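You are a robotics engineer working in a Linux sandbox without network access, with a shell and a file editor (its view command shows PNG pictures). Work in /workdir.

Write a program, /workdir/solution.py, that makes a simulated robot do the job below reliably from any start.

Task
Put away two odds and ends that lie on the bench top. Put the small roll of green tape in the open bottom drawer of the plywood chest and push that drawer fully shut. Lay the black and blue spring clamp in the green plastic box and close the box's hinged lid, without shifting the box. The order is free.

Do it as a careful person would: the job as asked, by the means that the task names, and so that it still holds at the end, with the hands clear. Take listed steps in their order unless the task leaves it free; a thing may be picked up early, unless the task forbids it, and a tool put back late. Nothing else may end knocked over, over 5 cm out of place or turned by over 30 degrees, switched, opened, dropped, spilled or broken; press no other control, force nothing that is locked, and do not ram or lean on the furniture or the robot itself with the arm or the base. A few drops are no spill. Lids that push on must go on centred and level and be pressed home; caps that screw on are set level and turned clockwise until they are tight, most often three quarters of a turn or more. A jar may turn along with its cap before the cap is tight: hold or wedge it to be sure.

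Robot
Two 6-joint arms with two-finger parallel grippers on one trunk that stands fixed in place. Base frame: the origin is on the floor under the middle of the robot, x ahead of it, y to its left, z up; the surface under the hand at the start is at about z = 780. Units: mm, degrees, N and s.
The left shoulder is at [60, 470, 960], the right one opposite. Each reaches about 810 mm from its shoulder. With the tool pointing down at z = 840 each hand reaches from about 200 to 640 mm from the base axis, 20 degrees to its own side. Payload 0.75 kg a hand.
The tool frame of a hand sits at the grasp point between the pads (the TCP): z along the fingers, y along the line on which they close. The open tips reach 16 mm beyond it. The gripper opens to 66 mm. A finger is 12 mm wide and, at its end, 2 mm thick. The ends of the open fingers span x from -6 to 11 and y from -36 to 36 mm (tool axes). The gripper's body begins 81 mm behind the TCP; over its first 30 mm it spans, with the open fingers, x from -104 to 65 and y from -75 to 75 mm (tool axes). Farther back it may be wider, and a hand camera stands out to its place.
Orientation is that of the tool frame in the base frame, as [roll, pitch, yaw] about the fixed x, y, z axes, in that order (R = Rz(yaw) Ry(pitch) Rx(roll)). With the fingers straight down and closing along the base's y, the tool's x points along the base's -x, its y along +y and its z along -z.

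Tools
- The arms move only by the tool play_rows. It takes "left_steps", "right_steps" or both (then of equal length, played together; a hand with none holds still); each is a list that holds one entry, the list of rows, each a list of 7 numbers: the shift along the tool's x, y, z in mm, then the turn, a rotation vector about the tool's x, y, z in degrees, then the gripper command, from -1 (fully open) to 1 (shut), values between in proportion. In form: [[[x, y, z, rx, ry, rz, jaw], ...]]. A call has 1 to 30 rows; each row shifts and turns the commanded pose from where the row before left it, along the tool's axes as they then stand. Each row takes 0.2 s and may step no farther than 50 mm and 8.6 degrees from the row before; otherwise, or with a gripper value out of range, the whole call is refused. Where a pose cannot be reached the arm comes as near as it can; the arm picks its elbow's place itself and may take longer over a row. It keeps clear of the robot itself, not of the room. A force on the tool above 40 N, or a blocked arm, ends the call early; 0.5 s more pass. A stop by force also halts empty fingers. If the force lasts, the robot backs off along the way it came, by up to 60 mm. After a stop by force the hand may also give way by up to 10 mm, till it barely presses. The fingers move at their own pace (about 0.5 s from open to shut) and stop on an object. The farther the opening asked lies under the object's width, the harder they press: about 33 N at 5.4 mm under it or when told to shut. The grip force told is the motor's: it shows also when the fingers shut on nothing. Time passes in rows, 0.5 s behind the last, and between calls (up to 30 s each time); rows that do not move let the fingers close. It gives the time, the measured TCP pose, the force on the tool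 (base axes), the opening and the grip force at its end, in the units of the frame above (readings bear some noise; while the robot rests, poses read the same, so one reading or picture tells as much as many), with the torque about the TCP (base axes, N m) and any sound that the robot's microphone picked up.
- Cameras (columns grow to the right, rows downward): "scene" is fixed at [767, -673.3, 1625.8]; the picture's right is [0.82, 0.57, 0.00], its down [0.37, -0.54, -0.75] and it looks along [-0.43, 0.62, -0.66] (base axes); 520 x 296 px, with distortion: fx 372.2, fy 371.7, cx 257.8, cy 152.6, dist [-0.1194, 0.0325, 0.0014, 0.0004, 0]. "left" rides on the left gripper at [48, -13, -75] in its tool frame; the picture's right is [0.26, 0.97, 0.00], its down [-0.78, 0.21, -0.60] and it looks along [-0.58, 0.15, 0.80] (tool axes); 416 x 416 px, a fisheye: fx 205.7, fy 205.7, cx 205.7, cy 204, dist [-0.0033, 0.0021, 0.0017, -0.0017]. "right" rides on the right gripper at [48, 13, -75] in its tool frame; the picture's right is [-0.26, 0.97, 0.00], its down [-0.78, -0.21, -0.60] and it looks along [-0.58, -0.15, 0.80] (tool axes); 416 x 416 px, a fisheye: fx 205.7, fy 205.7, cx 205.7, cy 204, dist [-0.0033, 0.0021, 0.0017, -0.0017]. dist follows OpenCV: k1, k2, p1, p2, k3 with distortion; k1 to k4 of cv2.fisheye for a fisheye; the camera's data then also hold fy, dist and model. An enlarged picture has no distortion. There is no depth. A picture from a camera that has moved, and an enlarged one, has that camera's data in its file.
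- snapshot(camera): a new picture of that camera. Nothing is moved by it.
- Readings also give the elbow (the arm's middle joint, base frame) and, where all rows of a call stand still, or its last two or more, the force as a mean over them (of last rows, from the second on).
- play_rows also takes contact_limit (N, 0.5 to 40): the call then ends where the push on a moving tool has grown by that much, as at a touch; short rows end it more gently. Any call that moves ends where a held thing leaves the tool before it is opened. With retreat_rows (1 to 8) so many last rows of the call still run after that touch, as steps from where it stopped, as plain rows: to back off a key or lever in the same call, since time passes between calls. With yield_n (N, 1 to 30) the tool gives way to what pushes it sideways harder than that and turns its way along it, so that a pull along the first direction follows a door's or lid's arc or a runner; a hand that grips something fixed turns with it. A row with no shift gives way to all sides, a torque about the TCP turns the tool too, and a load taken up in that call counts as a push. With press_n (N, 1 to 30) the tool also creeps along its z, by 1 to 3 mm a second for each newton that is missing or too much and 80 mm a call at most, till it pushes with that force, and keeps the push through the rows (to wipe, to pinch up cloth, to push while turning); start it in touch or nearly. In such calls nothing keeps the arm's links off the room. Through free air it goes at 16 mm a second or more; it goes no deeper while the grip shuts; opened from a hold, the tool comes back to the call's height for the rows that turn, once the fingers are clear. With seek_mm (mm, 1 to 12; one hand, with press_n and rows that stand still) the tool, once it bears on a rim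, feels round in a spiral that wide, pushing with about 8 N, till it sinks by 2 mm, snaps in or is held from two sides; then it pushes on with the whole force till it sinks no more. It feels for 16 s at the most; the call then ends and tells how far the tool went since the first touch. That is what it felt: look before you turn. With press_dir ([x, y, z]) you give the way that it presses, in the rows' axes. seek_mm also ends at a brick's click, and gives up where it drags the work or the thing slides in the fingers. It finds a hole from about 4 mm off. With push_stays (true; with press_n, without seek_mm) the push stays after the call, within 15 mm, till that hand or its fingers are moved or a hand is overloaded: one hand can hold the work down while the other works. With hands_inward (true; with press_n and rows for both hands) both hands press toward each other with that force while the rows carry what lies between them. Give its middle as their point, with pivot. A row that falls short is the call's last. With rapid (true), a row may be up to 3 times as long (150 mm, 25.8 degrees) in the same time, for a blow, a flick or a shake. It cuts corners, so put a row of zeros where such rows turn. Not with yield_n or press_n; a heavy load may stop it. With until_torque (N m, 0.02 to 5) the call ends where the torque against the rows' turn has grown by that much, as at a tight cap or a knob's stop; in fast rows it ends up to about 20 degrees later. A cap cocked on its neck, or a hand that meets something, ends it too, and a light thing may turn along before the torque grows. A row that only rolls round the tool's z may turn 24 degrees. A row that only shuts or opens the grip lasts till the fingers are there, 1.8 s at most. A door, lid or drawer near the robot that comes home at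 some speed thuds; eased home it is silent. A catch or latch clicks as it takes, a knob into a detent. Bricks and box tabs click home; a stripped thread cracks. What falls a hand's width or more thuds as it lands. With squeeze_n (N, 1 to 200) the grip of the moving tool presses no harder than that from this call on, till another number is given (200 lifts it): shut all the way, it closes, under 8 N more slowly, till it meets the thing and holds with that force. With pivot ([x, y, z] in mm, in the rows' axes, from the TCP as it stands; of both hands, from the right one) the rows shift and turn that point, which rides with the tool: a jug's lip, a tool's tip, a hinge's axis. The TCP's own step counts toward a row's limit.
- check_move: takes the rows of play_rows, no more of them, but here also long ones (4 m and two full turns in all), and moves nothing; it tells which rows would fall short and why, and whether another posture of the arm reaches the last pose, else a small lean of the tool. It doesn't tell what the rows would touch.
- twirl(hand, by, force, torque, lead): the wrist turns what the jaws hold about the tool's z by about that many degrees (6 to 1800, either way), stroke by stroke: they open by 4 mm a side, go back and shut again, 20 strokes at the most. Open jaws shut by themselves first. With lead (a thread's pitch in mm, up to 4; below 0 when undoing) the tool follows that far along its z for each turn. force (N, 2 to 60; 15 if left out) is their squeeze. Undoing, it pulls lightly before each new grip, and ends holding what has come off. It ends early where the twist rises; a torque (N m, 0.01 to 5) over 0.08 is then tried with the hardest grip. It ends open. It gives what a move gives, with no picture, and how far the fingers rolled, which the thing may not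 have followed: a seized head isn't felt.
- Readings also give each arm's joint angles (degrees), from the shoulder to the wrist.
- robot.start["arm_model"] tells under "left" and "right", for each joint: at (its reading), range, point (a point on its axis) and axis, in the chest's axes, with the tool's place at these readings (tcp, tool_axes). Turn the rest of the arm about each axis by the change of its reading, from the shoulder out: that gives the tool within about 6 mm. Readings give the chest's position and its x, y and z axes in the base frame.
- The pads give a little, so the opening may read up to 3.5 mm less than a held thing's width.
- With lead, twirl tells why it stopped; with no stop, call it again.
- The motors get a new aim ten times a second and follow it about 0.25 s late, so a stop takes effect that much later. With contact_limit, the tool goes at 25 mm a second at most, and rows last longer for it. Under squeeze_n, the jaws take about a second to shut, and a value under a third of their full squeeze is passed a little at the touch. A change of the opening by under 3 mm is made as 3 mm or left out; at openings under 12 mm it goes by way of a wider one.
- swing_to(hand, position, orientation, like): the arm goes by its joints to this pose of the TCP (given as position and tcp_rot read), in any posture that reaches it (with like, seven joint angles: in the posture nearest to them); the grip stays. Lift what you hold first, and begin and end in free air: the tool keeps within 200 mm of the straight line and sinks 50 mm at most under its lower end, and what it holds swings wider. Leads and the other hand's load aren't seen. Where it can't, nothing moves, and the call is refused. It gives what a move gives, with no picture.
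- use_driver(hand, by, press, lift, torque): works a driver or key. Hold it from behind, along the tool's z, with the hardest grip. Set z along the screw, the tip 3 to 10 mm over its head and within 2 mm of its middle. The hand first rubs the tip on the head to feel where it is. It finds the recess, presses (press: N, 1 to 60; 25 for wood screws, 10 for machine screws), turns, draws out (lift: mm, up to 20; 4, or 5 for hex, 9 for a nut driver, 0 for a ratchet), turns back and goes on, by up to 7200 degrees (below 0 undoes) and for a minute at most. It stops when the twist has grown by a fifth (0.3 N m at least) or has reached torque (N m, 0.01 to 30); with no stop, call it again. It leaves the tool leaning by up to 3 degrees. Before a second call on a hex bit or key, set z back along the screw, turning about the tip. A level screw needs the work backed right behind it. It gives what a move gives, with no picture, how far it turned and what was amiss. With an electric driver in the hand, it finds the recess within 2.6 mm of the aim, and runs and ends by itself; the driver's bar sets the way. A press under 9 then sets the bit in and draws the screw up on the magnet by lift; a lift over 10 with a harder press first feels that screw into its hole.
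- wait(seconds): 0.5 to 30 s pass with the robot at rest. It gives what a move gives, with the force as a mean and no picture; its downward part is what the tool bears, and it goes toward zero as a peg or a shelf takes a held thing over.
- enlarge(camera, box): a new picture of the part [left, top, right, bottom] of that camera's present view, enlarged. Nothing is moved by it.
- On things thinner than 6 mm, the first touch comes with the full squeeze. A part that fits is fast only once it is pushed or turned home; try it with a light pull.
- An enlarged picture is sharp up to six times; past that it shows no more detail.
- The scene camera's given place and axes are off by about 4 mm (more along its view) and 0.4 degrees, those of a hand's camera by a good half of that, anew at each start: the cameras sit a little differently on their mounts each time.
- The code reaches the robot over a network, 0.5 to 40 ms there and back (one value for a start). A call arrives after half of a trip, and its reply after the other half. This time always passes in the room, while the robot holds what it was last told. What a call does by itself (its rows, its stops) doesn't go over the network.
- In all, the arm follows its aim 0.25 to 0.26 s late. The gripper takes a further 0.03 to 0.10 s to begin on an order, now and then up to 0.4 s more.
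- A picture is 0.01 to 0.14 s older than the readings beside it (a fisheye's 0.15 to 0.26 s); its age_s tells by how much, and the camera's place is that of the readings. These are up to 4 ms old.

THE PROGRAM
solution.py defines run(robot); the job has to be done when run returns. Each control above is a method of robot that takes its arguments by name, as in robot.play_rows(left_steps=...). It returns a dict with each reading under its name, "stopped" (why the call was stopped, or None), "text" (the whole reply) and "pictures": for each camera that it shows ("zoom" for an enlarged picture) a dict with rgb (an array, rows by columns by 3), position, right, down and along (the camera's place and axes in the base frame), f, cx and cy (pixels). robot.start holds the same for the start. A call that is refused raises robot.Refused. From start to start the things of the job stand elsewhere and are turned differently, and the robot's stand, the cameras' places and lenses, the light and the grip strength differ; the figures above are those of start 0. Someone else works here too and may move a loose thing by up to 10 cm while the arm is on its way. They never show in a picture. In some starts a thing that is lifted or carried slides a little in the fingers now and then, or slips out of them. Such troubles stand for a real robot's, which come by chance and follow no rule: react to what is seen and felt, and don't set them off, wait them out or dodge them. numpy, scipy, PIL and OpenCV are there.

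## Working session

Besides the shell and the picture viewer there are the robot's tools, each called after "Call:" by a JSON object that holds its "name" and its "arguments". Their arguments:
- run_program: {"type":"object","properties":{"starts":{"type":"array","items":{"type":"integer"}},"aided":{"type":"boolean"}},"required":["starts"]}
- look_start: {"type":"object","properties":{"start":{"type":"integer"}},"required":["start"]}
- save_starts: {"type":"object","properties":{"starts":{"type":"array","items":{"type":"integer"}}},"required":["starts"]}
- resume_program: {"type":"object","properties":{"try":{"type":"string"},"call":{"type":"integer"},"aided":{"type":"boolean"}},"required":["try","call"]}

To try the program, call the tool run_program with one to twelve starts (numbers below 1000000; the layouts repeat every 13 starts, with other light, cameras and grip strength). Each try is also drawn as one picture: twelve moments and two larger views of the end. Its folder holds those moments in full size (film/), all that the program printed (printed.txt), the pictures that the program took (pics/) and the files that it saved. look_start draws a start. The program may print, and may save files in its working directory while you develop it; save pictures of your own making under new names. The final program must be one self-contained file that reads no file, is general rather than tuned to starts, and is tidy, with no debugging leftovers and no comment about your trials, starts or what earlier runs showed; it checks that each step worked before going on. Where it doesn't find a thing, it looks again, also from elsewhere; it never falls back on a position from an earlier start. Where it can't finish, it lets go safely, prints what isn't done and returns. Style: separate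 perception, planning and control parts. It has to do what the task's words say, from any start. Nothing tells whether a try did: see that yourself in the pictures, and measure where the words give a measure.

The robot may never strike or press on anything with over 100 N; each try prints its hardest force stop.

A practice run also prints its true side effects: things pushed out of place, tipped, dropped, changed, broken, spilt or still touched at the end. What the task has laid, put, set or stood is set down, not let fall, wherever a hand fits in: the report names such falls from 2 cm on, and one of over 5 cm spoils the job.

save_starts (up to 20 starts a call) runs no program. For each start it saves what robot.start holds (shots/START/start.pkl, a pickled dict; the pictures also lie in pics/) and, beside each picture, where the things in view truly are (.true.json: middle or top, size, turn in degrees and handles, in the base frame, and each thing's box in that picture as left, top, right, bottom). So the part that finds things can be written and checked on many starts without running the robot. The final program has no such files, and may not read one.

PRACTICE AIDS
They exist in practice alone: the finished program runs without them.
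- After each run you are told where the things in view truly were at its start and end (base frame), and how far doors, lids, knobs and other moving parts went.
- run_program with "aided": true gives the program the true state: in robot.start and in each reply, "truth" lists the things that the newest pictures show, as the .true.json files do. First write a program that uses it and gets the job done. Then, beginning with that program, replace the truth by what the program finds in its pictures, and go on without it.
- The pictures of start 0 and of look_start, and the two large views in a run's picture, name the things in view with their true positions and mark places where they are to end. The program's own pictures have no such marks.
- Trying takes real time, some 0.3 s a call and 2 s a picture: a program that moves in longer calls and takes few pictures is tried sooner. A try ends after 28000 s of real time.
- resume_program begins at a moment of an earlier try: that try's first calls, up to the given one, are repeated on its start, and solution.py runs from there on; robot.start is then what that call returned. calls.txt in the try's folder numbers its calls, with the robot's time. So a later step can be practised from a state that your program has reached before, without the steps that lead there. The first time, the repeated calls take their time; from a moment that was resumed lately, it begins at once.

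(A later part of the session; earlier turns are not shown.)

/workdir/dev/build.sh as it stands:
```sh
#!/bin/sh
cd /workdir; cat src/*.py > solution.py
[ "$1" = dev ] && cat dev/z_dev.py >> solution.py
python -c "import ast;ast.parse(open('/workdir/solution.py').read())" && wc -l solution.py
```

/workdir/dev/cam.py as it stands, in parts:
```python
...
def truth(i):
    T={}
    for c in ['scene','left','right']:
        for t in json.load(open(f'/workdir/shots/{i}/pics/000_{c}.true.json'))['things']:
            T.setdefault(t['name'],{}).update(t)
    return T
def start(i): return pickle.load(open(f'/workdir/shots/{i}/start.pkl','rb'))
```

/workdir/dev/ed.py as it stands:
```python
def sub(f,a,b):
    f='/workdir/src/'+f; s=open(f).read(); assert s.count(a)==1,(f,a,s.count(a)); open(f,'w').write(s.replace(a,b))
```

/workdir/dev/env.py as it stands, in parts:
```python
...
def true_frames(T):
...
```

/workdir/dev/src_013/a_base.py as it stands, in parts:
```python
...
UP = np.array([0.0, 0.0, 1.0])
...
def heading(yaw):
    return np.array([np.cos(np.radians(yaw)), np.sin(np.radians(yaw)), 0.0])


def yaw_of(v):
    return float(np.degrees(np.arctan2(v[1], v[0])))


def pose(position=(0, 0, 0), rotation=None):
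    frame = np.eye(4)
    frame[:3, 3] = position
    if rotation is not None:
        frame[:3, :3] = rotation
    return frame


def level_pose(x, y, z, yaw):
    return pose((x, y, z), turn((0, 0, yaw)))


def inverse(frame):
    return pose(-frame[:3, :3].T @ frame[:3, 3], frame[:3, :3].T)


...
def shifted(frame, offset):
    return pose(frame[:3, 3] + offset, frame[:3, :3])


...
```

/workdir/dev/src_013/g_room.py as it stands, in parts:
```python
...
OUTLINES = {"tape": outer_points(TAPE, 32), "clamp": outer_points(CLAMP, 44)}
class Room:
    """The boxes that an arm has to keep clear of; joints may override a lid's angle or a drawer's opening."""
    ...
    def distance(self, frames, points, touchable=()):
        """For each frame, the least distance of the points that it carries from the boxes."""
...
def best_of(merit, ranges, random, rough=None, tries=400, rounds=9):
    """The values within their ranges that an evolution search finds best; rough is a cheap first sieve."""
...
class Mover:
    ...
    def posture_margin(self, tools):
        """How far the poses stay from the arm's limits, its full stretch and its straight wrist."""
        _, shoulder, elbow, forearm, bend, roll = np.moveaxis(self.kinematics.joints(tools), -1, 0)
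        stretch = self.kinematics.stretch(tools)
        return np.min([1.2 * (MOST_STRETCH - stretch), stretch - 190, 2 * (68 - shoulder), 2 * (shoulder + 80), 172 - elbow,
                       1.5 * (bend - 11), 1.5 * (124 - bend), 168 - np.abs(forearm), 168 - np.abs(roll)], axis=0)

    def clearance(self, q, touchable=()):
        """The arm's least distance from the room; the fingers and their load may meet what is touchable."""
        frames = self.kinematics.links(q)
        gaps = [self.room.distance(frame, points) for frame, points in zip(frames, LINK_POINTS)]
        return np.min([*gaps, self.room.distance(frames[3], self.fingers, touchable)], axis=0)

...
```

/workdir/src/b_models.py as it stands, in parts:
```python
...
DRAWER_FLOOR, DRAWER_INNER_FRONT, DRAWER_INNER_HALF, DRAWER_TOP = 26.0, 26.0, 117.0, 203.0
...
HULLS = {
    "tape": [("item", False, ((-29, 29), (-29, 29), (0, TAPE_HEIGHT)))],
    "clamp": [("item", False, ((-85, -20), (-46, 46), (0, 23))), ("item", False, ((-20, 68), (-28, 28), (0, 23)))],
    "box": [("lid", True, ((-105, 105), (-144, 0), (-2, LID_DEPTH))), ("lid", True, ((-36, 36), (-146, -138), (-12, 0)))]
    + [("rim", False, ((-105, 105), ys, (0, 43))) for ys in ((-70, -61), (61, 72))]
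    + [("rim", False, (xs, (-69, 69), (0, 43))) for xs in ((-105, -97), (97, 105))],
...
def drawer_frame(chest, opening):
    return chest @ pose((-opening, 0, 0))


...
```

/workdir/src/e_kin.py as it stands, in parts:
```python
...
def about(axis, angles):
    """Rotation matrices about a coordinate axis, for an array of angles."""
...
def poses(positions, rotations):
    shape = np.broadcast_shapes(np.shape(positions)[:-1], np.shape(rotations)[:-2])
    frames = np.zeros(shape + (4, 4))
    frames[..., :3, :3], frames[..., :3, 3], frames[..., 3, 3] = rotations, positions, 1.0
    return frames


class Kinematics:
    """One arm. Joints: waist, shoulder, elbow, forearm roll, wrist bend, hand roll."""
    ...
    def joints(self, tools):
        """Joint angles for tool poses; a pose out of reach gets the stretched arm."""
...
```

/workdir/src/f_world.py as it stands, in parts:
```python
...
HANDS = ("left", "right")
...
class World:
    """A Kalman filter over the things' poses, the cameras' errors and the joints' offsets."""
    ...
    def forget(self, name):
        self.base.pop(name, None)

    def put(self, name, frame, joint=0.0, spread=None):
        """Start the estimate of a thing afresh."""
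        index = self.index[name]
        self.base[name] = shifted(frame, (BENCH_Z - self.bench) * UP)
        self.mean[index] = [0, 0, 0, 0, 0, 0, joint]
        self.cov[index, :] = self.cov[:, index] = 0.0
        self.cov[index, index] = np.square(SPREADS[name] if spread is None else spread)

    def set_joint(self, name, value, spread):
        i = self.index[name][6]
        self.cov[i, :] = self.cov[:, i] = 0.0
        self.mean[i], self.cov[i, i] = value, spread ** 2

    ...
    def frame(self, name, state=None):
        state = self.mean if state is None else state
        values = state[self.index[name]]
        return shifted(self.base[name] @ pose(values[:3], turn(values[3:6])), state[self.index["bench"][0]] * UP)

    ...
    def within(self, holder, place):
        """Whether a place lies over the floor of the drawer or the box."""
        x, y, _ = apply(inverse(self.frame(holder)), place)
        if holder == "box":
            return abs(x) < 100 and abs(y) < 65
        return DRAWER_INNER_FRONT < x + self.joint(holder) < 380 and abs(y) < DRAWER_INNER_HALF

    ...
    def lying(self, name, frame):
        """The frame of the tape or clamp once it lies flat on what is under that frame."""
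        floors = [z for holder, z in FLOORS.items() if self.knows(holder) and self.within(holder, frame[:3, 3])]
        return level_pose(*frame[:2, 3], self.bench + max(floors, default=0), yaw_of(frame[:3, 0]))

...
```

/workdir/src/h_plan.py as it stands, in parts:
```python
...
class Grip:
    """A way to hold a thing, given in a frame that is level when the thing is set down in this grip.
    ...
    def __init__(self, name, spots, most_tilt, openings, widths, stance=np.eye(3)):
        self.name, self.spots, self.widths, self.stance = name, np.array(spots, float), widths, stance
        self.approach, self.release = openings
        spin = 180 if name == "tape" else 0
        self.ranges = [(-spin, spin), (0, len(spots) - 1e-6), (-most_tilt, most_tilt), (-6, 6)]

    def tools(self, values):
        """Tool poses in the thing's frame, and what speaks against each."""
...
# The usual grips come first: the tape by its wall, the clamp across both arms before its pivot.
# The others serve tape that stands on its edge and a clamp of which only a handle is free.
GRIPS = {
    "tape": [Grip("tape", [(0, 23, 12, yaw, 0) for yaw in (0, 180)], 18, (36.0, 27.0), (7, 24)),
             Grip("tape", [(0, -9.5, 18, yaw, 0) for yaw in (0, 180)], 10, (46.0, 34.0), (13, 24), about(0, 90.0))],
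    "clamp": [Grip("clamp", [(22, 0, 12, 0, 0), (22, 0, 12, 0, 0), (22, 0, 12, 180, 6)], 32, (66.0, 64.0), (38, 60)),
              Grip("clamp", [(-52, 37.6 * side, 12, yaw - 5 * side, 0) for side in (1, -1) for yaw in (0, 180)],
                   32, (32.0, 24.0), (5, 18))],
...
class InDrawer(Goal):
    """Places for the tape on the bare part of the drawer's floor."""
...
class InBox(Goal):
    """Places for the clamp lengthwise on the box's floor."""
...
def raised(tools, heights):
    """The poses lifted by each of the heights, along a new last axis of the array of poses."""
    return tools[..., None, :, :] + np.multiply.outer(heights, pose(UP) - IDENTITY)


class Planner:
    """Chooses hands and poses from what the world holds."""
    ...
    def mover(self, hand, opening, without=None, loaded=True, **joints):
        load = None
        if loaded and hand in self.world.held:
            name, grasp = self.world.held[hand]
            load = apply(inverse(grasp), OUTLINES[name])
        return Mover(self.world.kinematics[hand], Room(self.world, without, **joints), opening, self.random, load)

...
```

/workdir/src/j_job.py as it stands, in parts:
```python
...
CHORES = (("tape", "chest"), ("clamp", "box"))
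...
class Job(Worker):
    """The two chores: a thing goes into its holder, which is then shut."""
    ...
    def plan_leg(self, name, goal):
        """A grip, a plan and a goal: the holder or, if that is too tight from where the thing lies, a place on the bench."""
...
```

```bash
cd /workdir/dev && export OMP_NUM_THREADS=1 && cat > t19.py <<'EOF'
from env import *
from multiprocessing import Pool
class Free:
    def margin(s,p): return np.full(p.shape[:-1],99.)
class Junk(FloorMap):
    def __init__(s,frame,opening,side):
        xs,ys=(DRAWER_INNER_FRONT,opening),(-117,117); s.back=inverse(frame@pose((xs[0],ys[0],0))); X,Y=np.meshgrid(np.arange(*xs,2.),np.arange(*ys,2.),indexing='ij')
        bare=~((Y*side>40)|(X>215)); bare[[0,-1]]=0; bare[:,[0,-1]]=0; bare=bare.astype(np.uint8)
        i,o=(cv2.distanceTransform(m,cv2.DIST_L2,5) for m in(bare,1-bare)); s.room=2*(i-np.minimum(o,50))
def job(a):
    L,seed=a; st=start(L); K={h:Kinematics(st,h) for h in HANDS}; w=World(K); rng=np.random.default_rng(seed*100+L)
    for n,(F,j) in true_frames(truth(L)).items(): w.put(n,F,j)
    J=Job.__new__(Job); J.world=w; J.planner=Planner(w); J.detours=collections.Counter(); J.map_bench=Free; J.is_parked=lambda h:True
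    out=f'L{L} s{seed}'
    for n,hd in CHORES:
        F0=w.frame(n)
        for _ in range(200 if seed else 0):
            F=shifted(F0,rng.uniform(50,100)*heading(rng.uniform(0,360)))@level_pose(0,0,0,rng.uniform(-30,30))
            if Room(w,without=n).distance(F[None],OUTLINES[n],('floor','clutter'))[0]>12 and not w.within('chest',F[:3,3]): w.put(n,F); break
        out+=f' | {n}{w.frame(n)[:2,3].round()}'
        goal=InBox(w) if hd=='box' else InDrawer(w,Junk(shifted(drawer_frame(w.frame('chest'),260),26*UP),260,-1))
        for leg in range(6):
            grip,plan,to=J.plan_leg(n,goal); out+=f' {plan.hand[0]}{"B" if to is not goal else "H"}{GRIPS[n].index(grip)}:{plan.margin:.0f}'
            if plan.margin<1: out+=' FAIL'; continue
            if to is goal: break
            w.put(n,w.lying(n,plan.poses[3]@level_pose(*rng.normal(0,3,2),0,rng.normal(0,2))))
        w.forget(n)
        if hd=='chest': w.set_joint('chest',0,1)
    return out
for r in Pool(2).imap(job,[(L,s) for s in map(int,sys.argv[1].split(',')) for L in range(13)]): print(r,flush=True)
EOF
time python t19.py 0,1,2
```

```text
L0 s0 | tape[330. 228.] lH0:12 | clamp[341. 108.] rH0:12
L1 s0 | tape[314. 324.] lH0:12 | clamp[310. 157.] lB0:17 rH0:13
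L2 s0 | tape[372. 418.] lH0:12 | clamp[364. 292.] lH0:13
L3 s0 | tape[340. 180.] lB0:32 rH0:17 | clamp[445.  45.] lB0:24 rH0:11
L4 s0 | tape[299. 347.] lH0:19 | clamp[422. 208.] lH0:11
L5 s0 | tape[379. 235.] lH0:23 | clamp[389.  87.] rH0:9
L6 s0 | tape[390. 301.] lH0:12 | clamp[353. 128.] rH0:6
L7 s0 | tape[297. 166.] lH0:19 | clamp[370.  18.] rH0:7
L8 s0 | tape[322.  95.] lH0:12 | clamp[ 260. -100.] rH0:13
L9 s0 | tape[450. 294.] lH0:11 | clamp[364. 312.] lH0:13
L10 s0 | tape[288. 370.] lH0:19 | clamp[409. 243.] lH0:13
L11 s0 | tape[329. 359.] lH0:20 | clamp[326. 204.] lH0:7
L12 s0 | tape[482. 270.] lH0:11 | clamp[463.  97.] lB0:29 rH0:13
L0 s1 | tape[255. 176.] lH0:13 | clamp[393. 100.] rH0:9
L1 s1 | tape[252. 399.] lH0:12 | clamp[288. 234.] lH0:5
L2 s1 | tape[322. 388.] lH0:12 | clamp[338. 232.] lH0:13
L3 s1 | tape[351. 245.] lB0:32 rH0:19 | clamp[411. -10.] rH0:11
L4 s1 | tape[266. 261.] lH0:20 | clamp[382. 248.] lH0:11
L5 s1 | tape[319. 281.] lH0:24 | clamp[298.  63.] rH0:11
L6 s1 | tape[486. 326.] lH0:11 | clamp[424. 112.] lB0:30 rH0:13
L7 s1 | tape[368. 161.] lH0:16 | clamp[382. 108.] lH0:10
L8 s1 | tape[326. 162.] lH0:12 | clamp[ 318. -146.] rH0:12
L9 s1 | tape[549. 284.] lH0:-5 FAIL lH0:-5 FAIL lH0:-4 FAIL lH0:-5 FAIL lH0:-5 FAIL lH0:-5 FAIL | clamp[387. 392.] lH0:13
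L10 s1 | tape[293. 445.] lH0:19 | clamp[393. 192.] lH0:13
L11 s1 | tape[357. 409.] lH0:20 | clamp[335. 122.] lH0:10
L12 s1 | tape[475. 361.] lH0:12 | clamp[545. 124.] lB0:22 rH0:13
L0 s2 | tape[277. 202.] lH0:13 | clamp[288. 163.] lH0:11
L1 s2 | tape[258. 309.] lH0:11 | clamp[368. 158.] lB0:17 rH0:13
L2 s2 | tape[309. 441.] lH0:13 | clamp[338. 372.] lH0:13
L3 s2 | tape[290. 254.] lB0:32 rH0:19 | clamp[370.  75.] lB0:31 rH0:11
L4 s2 | tape[328. 276.] lH0:19 | clamp[483. 212.] lH0:11
L5 s2 | tape[392. 330.] lH0:24 | clamp[337. 116.] rH0:10
L6 s2 | tape[319. 361.] lH0:12 | clamp[404.  87.] lB0:22 rH0:13
L7 s2 | tape[233. 168.] lH0:19 | clamp[349. 108.] lH0:12
L8 s2 | tape[391.  61.] lH0:12 | clamp[ 348. -131.] rH0:12
L9 s2 | tape[483. 333.] lH0:12 | clamp[343. 227.] lH0:13
L10 s2 | tape[253. 291.] lH0:19 | clamp[489. 251.] lH0:13
L11 s2 | tape[277. 409.] lH0:19 | clamp[289. 278.] lH0:8
L12 s2 | tape[460. 346.] lH0:12 | clamp[504. 177.] lB0:29 rH0:13
real	6m36.977s
user	11m43.744s
sys	0m41.990s
```

```bash
cd /workdir/dev && export OMP_NUM_THREADS=1
cat > t20.py <<'EOF'
from env import *
L=9; st=start(L); K={h:Kinematics(st,h) for h in HANDS}; w=World(K)
for n,(F,j) in true_frames(truth(L)).items(): w.put(n,F,j); print(n,F[:3,3],yaw_of(F[:3,0]),j)
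w.put('tape',level_pose(549,284,780,0)); P=Planner(w); m=P.mover('left',36,'tape',loaded=False); rng=np.random.default_rng(0)
for tl,ln in((18,6),(25,6),(25,12),(32,6),(32,15)):
    g=Grip("tape", [(0, 23, 12, yaw, 0) for yaw in (0, 180)], tl, (36.0, 27.0), (7, 24)); g.ranges[3]=(-ln,ln)
    def T(v): return w.frame('tape')@poses(np.zeros(3),about(2,v[:,0]))@g.tools(v[:,1:4])[0]
    def merit(v): t=raised(T(v),[0,55]); return m.margin(t,('floor',)).min(1)
    b=best_of(merit,g.ranges,rng,tries=1500,rounds=14)[None]; t=raised(T(b),[0,55]); print(tl,ln,b,merit(b),m.posture_margin(t),m.clearance(K['left'].joints(t),('floor',)))
EOF
python t20.py; grep -h -B1 -A0 "has been moved\|isn't where" ../runs/01[0234]_*/log.txt | grep -E "find|obs" | cut -c1-170 | tail -32
```

```text
chest [754.2 100.  780. ] 0.0 260.0
box [375.  -5. 780.] 134.0 105.0
tape [450. 294. 780.] 0.0 0
clamp [364.5 312.  780. ] 90.0 0
18 6 [[74.8  1.1  7.4  6. ]] [-3.5] [[61.5 64. ]] [[-3.5 -1.7]]
25 6 [[74.7  1.4  7.4  6. ]] [-3.5] [[61.5 64. ]] [[-3.5 -1.8]]
25 12 [[20.9  1.1 22.  12. ]] [-1.9] [[19.4 31.6]] [[-1.9 -1.9]]
32 6 [[-0.   1.4 31.  -0. ]] [-1.7] [[12.6 23.1]] [[-1.7  0. ]]
32 15 [[20.2  1.6 32.  15. ]] [2.1] [[ 5.6 14.6]] [[2.1 2.1]]
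[42 142s]  find v13 clamp False  ch(752,152,776,-0d,j0.1) bo(408,-6,776,97d,j104.9) cl(403,78,776,-113d)
[49 184s]  find v17 clamp False  ch(752,152,776,-0d,j0.1) bo(408,-7,776,97d,j105.1) cl(403,78,776,-113d)
[56 223s]  find v21 clamp False  ch(753,151,776,-0d,j-1.2) bo(408,-7,776,97d,j105.2) cl(403,77,776,-113d)
[66 280s]  find v25 clamp False  ch(753,153,776,-0d,j-1.5) bo(410,-7,776,97d,j105.2) cl(404,78,776,-113d)
[75 337s]  find v29 clamp False  ch(753,153,776,0d,j-2.1) bo(410,-6,776,97d,j105.2) cl(404,78,776,-113d)
[82 382s]  find v33 clamp False  ch(753,153,776,0d,j-2.2) bo(409,-6,776,97d,j105.2) cl(404,78,776,-113d)
[86 420s]  find v35 clamp False  ch(753,153,776,0d,j-1.9) bo(410,-7,776,97d,j105.3) cl(404,78,776,-113d)
[94 462s]  find v39 clamp False  ch(754,153,776,0d,j-1.9) bo(409,-6,776,97d,j105.3) cl(404,78,776,-113d)
[101 502s]  find v43 clamp False  ch(754,153,776,0d,j-1.9) bo(410,-6,776,97d,j105.3) cl(404,78,776,-113d)
[109 542s]  find v47 clamp False  ch(753,153,776,0d,j-1.9) bo(409,-6,776,97d,j105.3) cl(404,78,776,-113d)
[116 578s]  find v51 clamp False  ch(754,153,776,0d,j-2.0) bo(409,-6,776,97d,j105.3) cl(404,78,776,-113d)
[123 618s]  find v55 clamp False  ch(754,153,776,-0d,j-1.8) bo(410,-6,776,97d,j105.3) cl(404,78,776,-113d)
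[131 662s]  find v59 clamp False  ch(754,153,776,-0d,j-1.7) bo(409,-6,776,97d,j105.3) cl(404,78,776,-113d)
[27 96s]  find v8 clamp True  ch(758,104,778,0d,j0.0) bo(364,-371,778,-49d,j106.0) cl(280,-20,778,-1d)
[4 15s]  find v4 tape True  ch(751,93,780,-0d,j261.5) bo(371,-15,780,133d,j103.9) ta(500,267,780) cl(362,307,780,89d)
[7 20s]  find v5+0 tape True  ch(750,103,780,0d,j261.0) bo(368,-125,780,69d,j104.9) ta(276,282,780) cl(305,159,780,83d)
[7 38s]  find v5+0 tape True  ch(747,-147,781,0d,j259.3) bo(317,-217,781,-118d,j95.5) ta(282,148,781) cl(443,50,781,-40d)
[13 32s]  find v7+0 chest False  ch(747,205,781,0d,j261.1) bo(310,-182,781,-119d,j105.3) cl(383,91,781,78d)
[18 43s]  find v10+0 chest False  ch(747,208,782,0d,j261.0) bo(305,-181,782,-119d,j105.6) cl(380,94,782,78d)
[23 54s]  find v13+0 chest False  ch(747,208,782,0d,j260.8) bo(305,-182,782,-119d,j105.6) cl(379,94,782,78d)
[5 22s]  find v4+0 tape True  ch(760,98,782,-1d,j263.0) bo(380,-92,782,-154d,j102.4) ta(443,287,782) cl(358,126,782,25d)
[30 90s]  find v10+0 clamp True  ch(759,101,778,0d,j0.0) bo(364,-375,778,-49d,j106.6) cl(268,-117,778,-89d)
[32 94s]  find v11+0 clamp True  ch(759,101,778,0d,j0.0) bo(364,-375,778,-49d,j106.6) cl(259,-158,778,-127d)
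[4 14s]  find v4+0 tape True  ch(756,151,779,-0d,j261.0) bo(411,-4,779,96d,j105.3) ta(361,401,779) cl(412,248,779,-69d)
[56 157s]  find v17+0 clamp True  ch(802,207,777,1d,j-0.0) bo(366,-179,777,77d,j104.8) cl(466,43,789,37d,t9)
[4 16s]  find v4+0 tape True  ch(751,98,780,-0d,j259.9) bo(365,-127,780,68d,j104.7) ta(370,268,780) cl(304,155,780,82d)
[16 54s]  find v8+0 chest False  ch(765,87,779,0d,j263.5) bo(366,-383,779,-49d,j107.0) cl(265,-104,779,-68d)
[53 161s]  find v16+0 clamp True  bo(363,-184,776,77d,j105.0) ch(800,203,776,-1d,j0.2) cl(479,15,776,55d)
[73 211s]  find v24+0 box False  bo(363,-183,776,77d,j105.0) ch(800,203,776,-1d,j0.2)
[88 245s]  find v30+0 box True  bo(390,-187,777,78d,j104.1) ch(800,204,777,-1d,j0.1)
```

```bash
cd /workdir/dev && python - <<'EOF'
from env import *
for L in range(13):
    T=truth(L); tf=true_frames(T); c=tf['chest'][0][:3,3]
    s=''
    for n,t in T.items():
        p=t.get('centre') or t.get('top')
        if p is None or n in('odds and ends drawer','green box','plastic box lid','spare insulating tape','spring clamp'): continue
        if 780<p[2]<1100 and abs(p[1]-c[1])>135 and abs(p[1]-c[1])<600: s+=f" {n[:14]}({p[0]-c[0]:.0f},{p[1]-c[1]:.0f},{p[2]-780:.0f}|{t.get('size')})"
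    print(L,s[:420])
EOF
```

```text
0  cut-off axle r(-249,-500,6|[160.0, 12.0, 12.0]) plastic box(-372,-188,21|[210.0, 138.0, 43.0])
1  plastic box(-384,-225,21|[210.0, 138.0, 43.0])
2 
3 
4  plastic box(-381,-241,21|[210.0, 138.0, 43.0])
5  plastic box(-441,-382,21|[210.0, 138.0, 43.0])
6  plastic box(-380,-187,21|[210.0, 138.0, 43.0])
7  plastic box(-459,-322,21|[210.0, 138.0, 43.0])
8  plastic box(-394,-473,21|[210.0, 138.0, 43.0]) 5 mm twist dri(-179,330,53|[86.0, 5.0, 5.0]) 4 mm twist dri(-179,360,47|[75.0, 4.0, 4.0])
9  cut-off axle r(-249,-500,6|[160.0, 12.0, 12.0])
10  cut-off axle r(-249,-500,6|[160.0, 12.0, 12.0])
11  cut-off axle r(-249,-500,6|[160.0, 12.0, 12.0])
12  plastic box(-437,-378,21|[210.0, 138.0, 43.0])
```

View /workdir/dev/m_scene0.png

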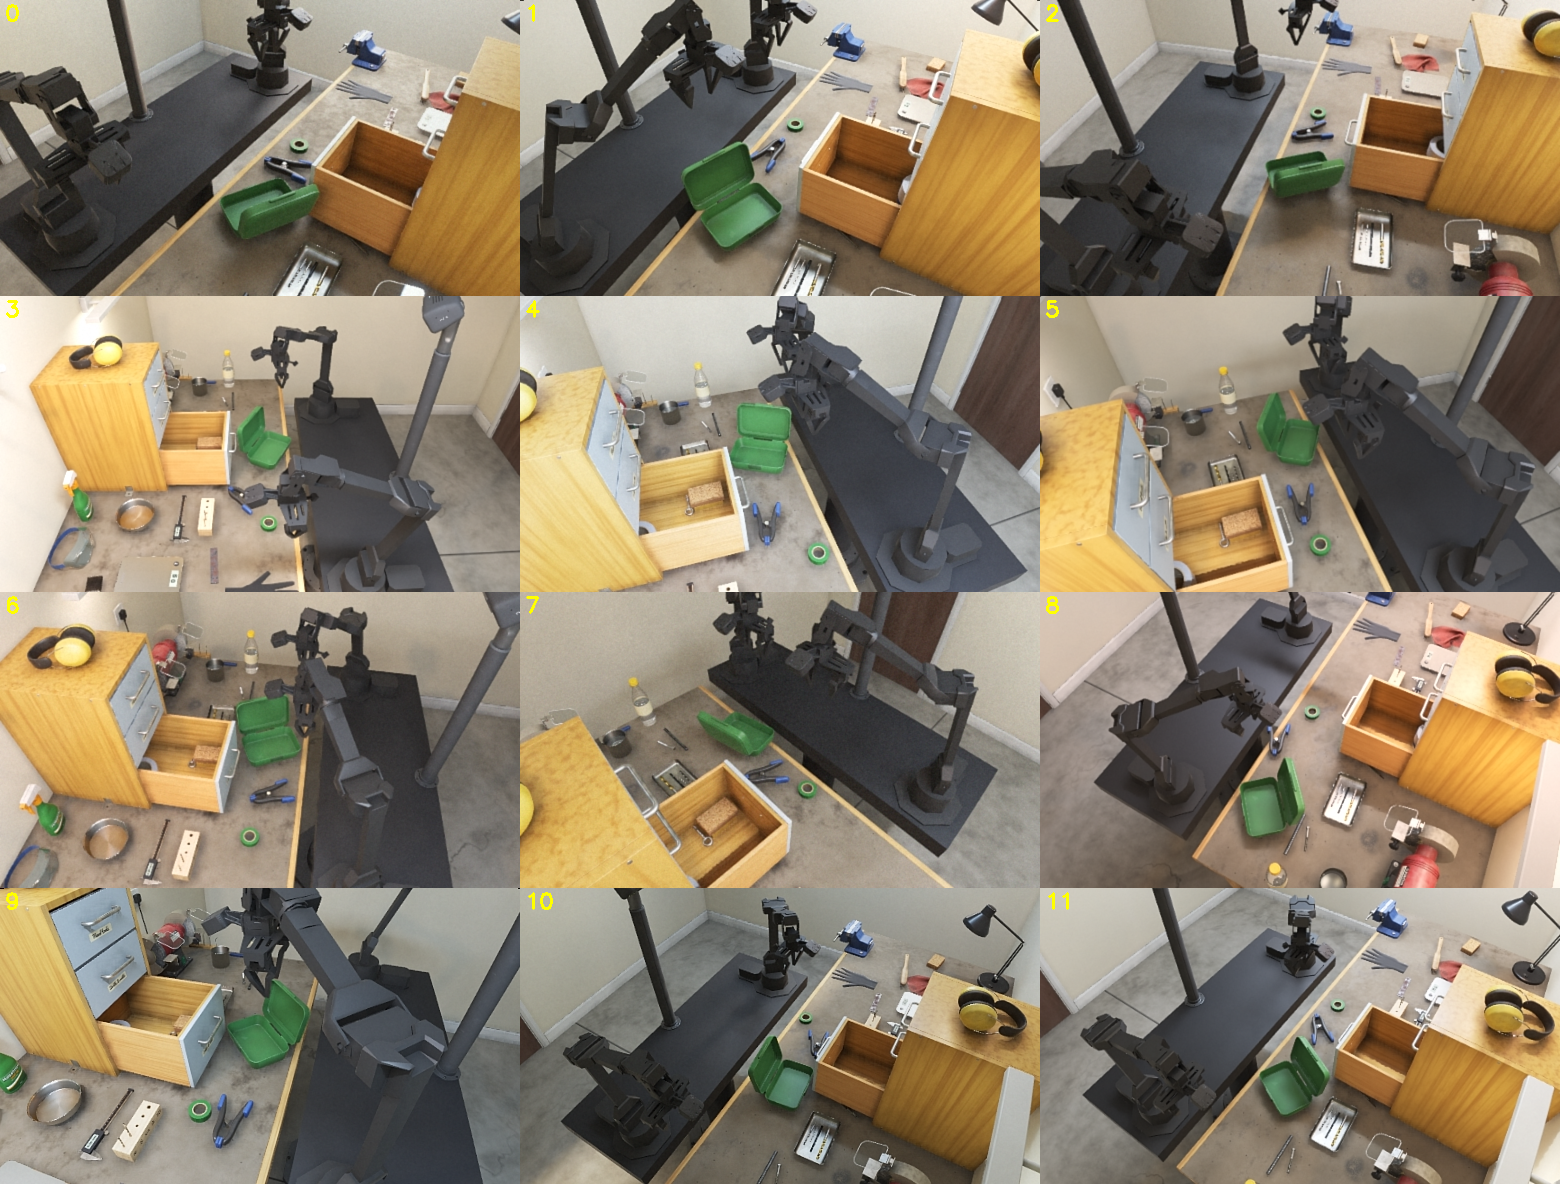

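```bash
cd /workdir/dev && export OMP_NUM_THREADS=1 && cat > t21.py <<'EOF'
from env import *
from multiprocessing import Pool
def job(L):
    st=start(L); K={h:Kinematics(st,h) for h in HANDS}; w=World(K); rng=np.random.default_rng(L); out=[]; N=0
    for n,(F,j) in true_frames(truth(L)).items(): w.put(n,F,j)
    P=Planner(w)
    for n,hd in CHORES:
        F0=w.frame(n)
        for a in range(0,360,30):
            F=shifted(F0,rng.uniform(55,100)*heading(a))@level_pose(0,0,0,rng.uniform(-30,30))
            w.put(n,F0); w.set_joint('chest',260,1)
            if Room(w,without=n).distance(F[None],OUTLINES[n],('floor','clutter'))[0]<3 or w.within('chest',F[:3,3]) or w.within('box',F[:3,3]): continue
            w.put(n,F); N+=1; best=-99; w.set_joint('chest',260*(n=='tape'),1)
            for g in GRIPS[n][:1+(n=='clamp')]:
                for h in HANDS:
                    m=P.mover(h,g.approach,n,loaded=False)
                    def T(v): return raised(F@poses(np.zeros(3),about(2,v[:,0]))@g.tools(v[:,1:4])[0],[0,55])
                    def merit(v): return m.margin(T(v),('floor',)).min(1)
                    if best<8: b=best_of(merit,g.ranges,rng,lambda v:m.posture_margin(T(v)).min(1),tries=300,rounds=10)[None]; best=max(best,merit(b)[0])
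            if best<4: out.append(f'{n}{F[:2,3].round()}:{best:.0f}')
        w.forget(n)
    return f'L{L} n={N} '+' '.join(out)
for r in Pool(2).imap(job,range(13)): print(r,flush=True)
EOF
time python t21.py
```

```text
L0 n=15 
L1 n=22 
L2 n=20 
L3 n=18 
L4 n=17 
L5 n=20 tape[453. 192.]:-1
L6 n=18 
L7 n=20 
L8 n=19 
L9 n=16 tape[544. 294.]:-3 tape[524. 337.]:1
L10 n=17 
L11 n=22 
L12 n=13 
real	0m12.932s
user	0m24.279s
sys	0m0.418s
```

```bash
cd /workdir/dev && export OMP_NUM_THREADS=1 && cat > t20.py <<'EOF'
from env import *
for L,xy in((9,(549,284)),(9,(544,294)),(9,(524,337)),(5,(453,192)),(12,(560,390))):
  st=start(L); K={h:Kinematics(st,h) for h in HANDS}; w=World(K)
  for n,(F,j) in true_frames(truth(L)).items(): w.put(n,F,j)
  w.put('tape',level_pose(*xy,780,0)); P=Planner(w); rng=np.random.default_rng(0); s=f'L{L} {xy}'
  for top in (100,70):
    HULLS['chest'][-2:]=[("floor", False, ((-245, 391), ys, (0, top))) for ys in ((-1000, -149), (149, 1000))]; m=P.mover('left',36,'tape',loaded=False); s+=f' | top {top}:'
    for tl,ln in((18,6),(32,6),(32,14),(42,14)):
        g=Grip("tape", [(0, 23, 12, yaw, 0) for yaw in (0, 180)], tl, (36.0, 27.0), (7, 24)); g.ranges[3]=(-ln,ln)
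        def T(v): return w.frame('tape')@poses(np.zeros(3),about(2,v[:,0]))@g.tools(v[:,1:4])[0]
        def merit(v): t=raised(T(v),[0,55]); return m.margin(t,('floor',)).min(1)
        b=best_of(merit,g.ranges,rng,tries=1000,rounds=12)[None]; s+=f' {merit(b)[0]:.0f}'
  print(s)
EOF
python t20.py
```

```text
L9 (549, 284) | top 100: -3 -2 1 7 | top 70: 17 17 19 19
L9 (544, 294) | top 100: -3 -0 5 10 | top 70: 21 21 22 22
L9 (524, 337) | top 100: 1 11 16 25 | top 70: 29 29 32 32
L5 (453, 192) | top 100: -1 10 13 22 | top 70: -1 10 13 22
L12 (560, 390) | top 100: 6 14 16 19 | top 70: 24 24 30 30
```

```bash
cd /workdir/dev && export OMP_NUM_THREADS=1 && cat > /tmp/e2.py <<'EOF'
import sys; sys.path.insert(0,'/workdir/dev')
from ed import sub
sub('h_plan.py','''# The others serve tape that stands on its edge and a clamp of which only a handle is free.
''','''# The others serve tape that stands on its edge or lies in a tight place, and a clamp of which only a handle is free.
''')
sub('h_plan.py','''(13, 24), about(0, 90.0))],
''','''(13, 24), about(0, 90.0)),
             Grip("tape", [(0, 23, 12, yaw, 0) for yaw in (0, 180)], 32, (36.0, 29.0), (7, 26))],
''')
sub('h_plan.py','(-most_tilt, most_tilt), (-6, 6)]','(-most_tilt, most_tilt), (-6, 6)]')
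EOF
python /tmp/e2.py; sh build.sh dev; (python mock.py 1,3 > /tmp/m1.txt 2>&1 &) ; python mock.py 12,9 "{'move':'tape','by':(75,40,0)}"; sleep 20; cat /tmp/m1.txt
```

```text
2137 solution.py
Still running in the background as job /tmp/bash_jobs.1000/dd6e16947503 (pid 5293).
```

```bash
cat /tmp/m1.txt /tmp/bash_jobs.1000/dd6e16947503/stdout; ps aux | grep mock | head; for d in $(ls -dt /tmp/mock*/ | head -2); do echo $d; tail -n 12 $d/log.txt | cut -c1-170; done
```

```text
1 tape in True drawer 0 clamp in True lid 0 {'gap': (5, 'left', 88)} 59s /tmp/mock5303
3 tape in True drawer 0 clamp in True lid 0 {'gap': (11, 'right', 144)} 76s /tmp/mock5303
2137 solution.py
agent     5522  0.0  0.0   4320  2696 ?        S    23:35   0:00 grep mock
/tmp/mock5303/
[92 165s]   r to [ 283. -202.  877.] miss [-0. -0. -0.] F [-0. -1. -0.] w0.0 d364 T
[92 165s]   press at [ 282.8 -202.2  860.7] F [-0.2 -0.6 -0.3]
[93 165s]   press at [ 282.1 -203.1  859.3] F [-0.2 -0.6 -0.3]
[94 166s]   press at [ 281.5 -203.7  856.4] F [-0.2 -0.6 -0.3]
[95 166s]   press at [ 281.7 -203.6  852. ] F [-0.2 -0.6 -0.3]
[96 167s]   !!  ['heard: click']
[96 167s]   press at [ 282.1 -203.5  851.1] F [-0.2 -0.6 -0.3]
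[97 168s]   r to [ 283. -203.  907.] miss [ 0.  0. -0.] F [-0. -1. -0.] w0.0 d378 
[97 168s] WITHDRAW left
[97 168s] WITHDRAW right
[98 171s]   r to [ 327. -470. 1157.] miss [ 0.1 -0.  -0.1] F [-0. -1. -0.] w0.0 d461 
[98 171s] END cpu 74 offsets [ 0.1 -0.   0.1  0.  -0.1 -0. ] [-0.   0.1 -0.2  0.   0.   0. ] bench 779.7
/tmp/mock5304/
[147 172s]  plan viewpoint left margin 45 merit 12 at [466. 339. 956.] tilt 37  
[147 172s]  plan viewpoint right margin 41 merit -11 at [426. 127. 917.] tilt 50  
[148 175s]   l to [466. 339. 956.] miss [-0.   0.   0.1] F [-0.  0.  0.] w66.0 d380 
[149 175s]  obs v58 left {'ch': 0.98, 'ta': 1.0}  ch(804,198,780,-0d,j259.8) bo(366,-179,780,76d,j105.0) ta(557,309,780) cl(463,96,780,-72d)
[149 175s]  plan transfer left margin -6 merit -51 at [669. 221. 833.] tilt 24 ('InDrawer', 0, ()) 
[149 175s]  plan viewpoint left margin 47 merit 27 at [ 256.  100. 1031.] tilt 34  
[149 175s]  plan viewpoint right margin 48 merit 24 at [ 253.  -34. 1068.] tilt 11  
[150 178s]   l to [ 256.  100. 1031.] miss [ 0.  -0.  -0.1] F [-0.  0.  0.] w66.0 d392 
[151 178s]  obs v59 left {'ch': 0.0, 'bo': 1.0, 'cl': 1.0}  ch(804,198,780,-0d,j259.8) bo(366,-179,780,76d,j105.0) ta(557,309,780) cl(463,96,780,-72d)
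[151 178s]  plan transfer left margin 12 merit 2 at [683. 200. 844.] tilt 33 ('InDrawer', 0, ()) {'taking': False}
[151 178s]  plan transfer left margin -6 merit -51 at [670. 221. 832.] tilt 24 ('InDrawer', 0, ()) 
[151 178s]  plan transfer left margin -5 merit -44 at [377.  20. 801.] tilt 1 ('OnBench', 0, ()) 
```

```bash
kill -- -$(cat /tmp/bash_jobs.1000/dd6e16947503/pid); cd /workdir && cp -r src dev/src_015
```

```text
(no output)
```

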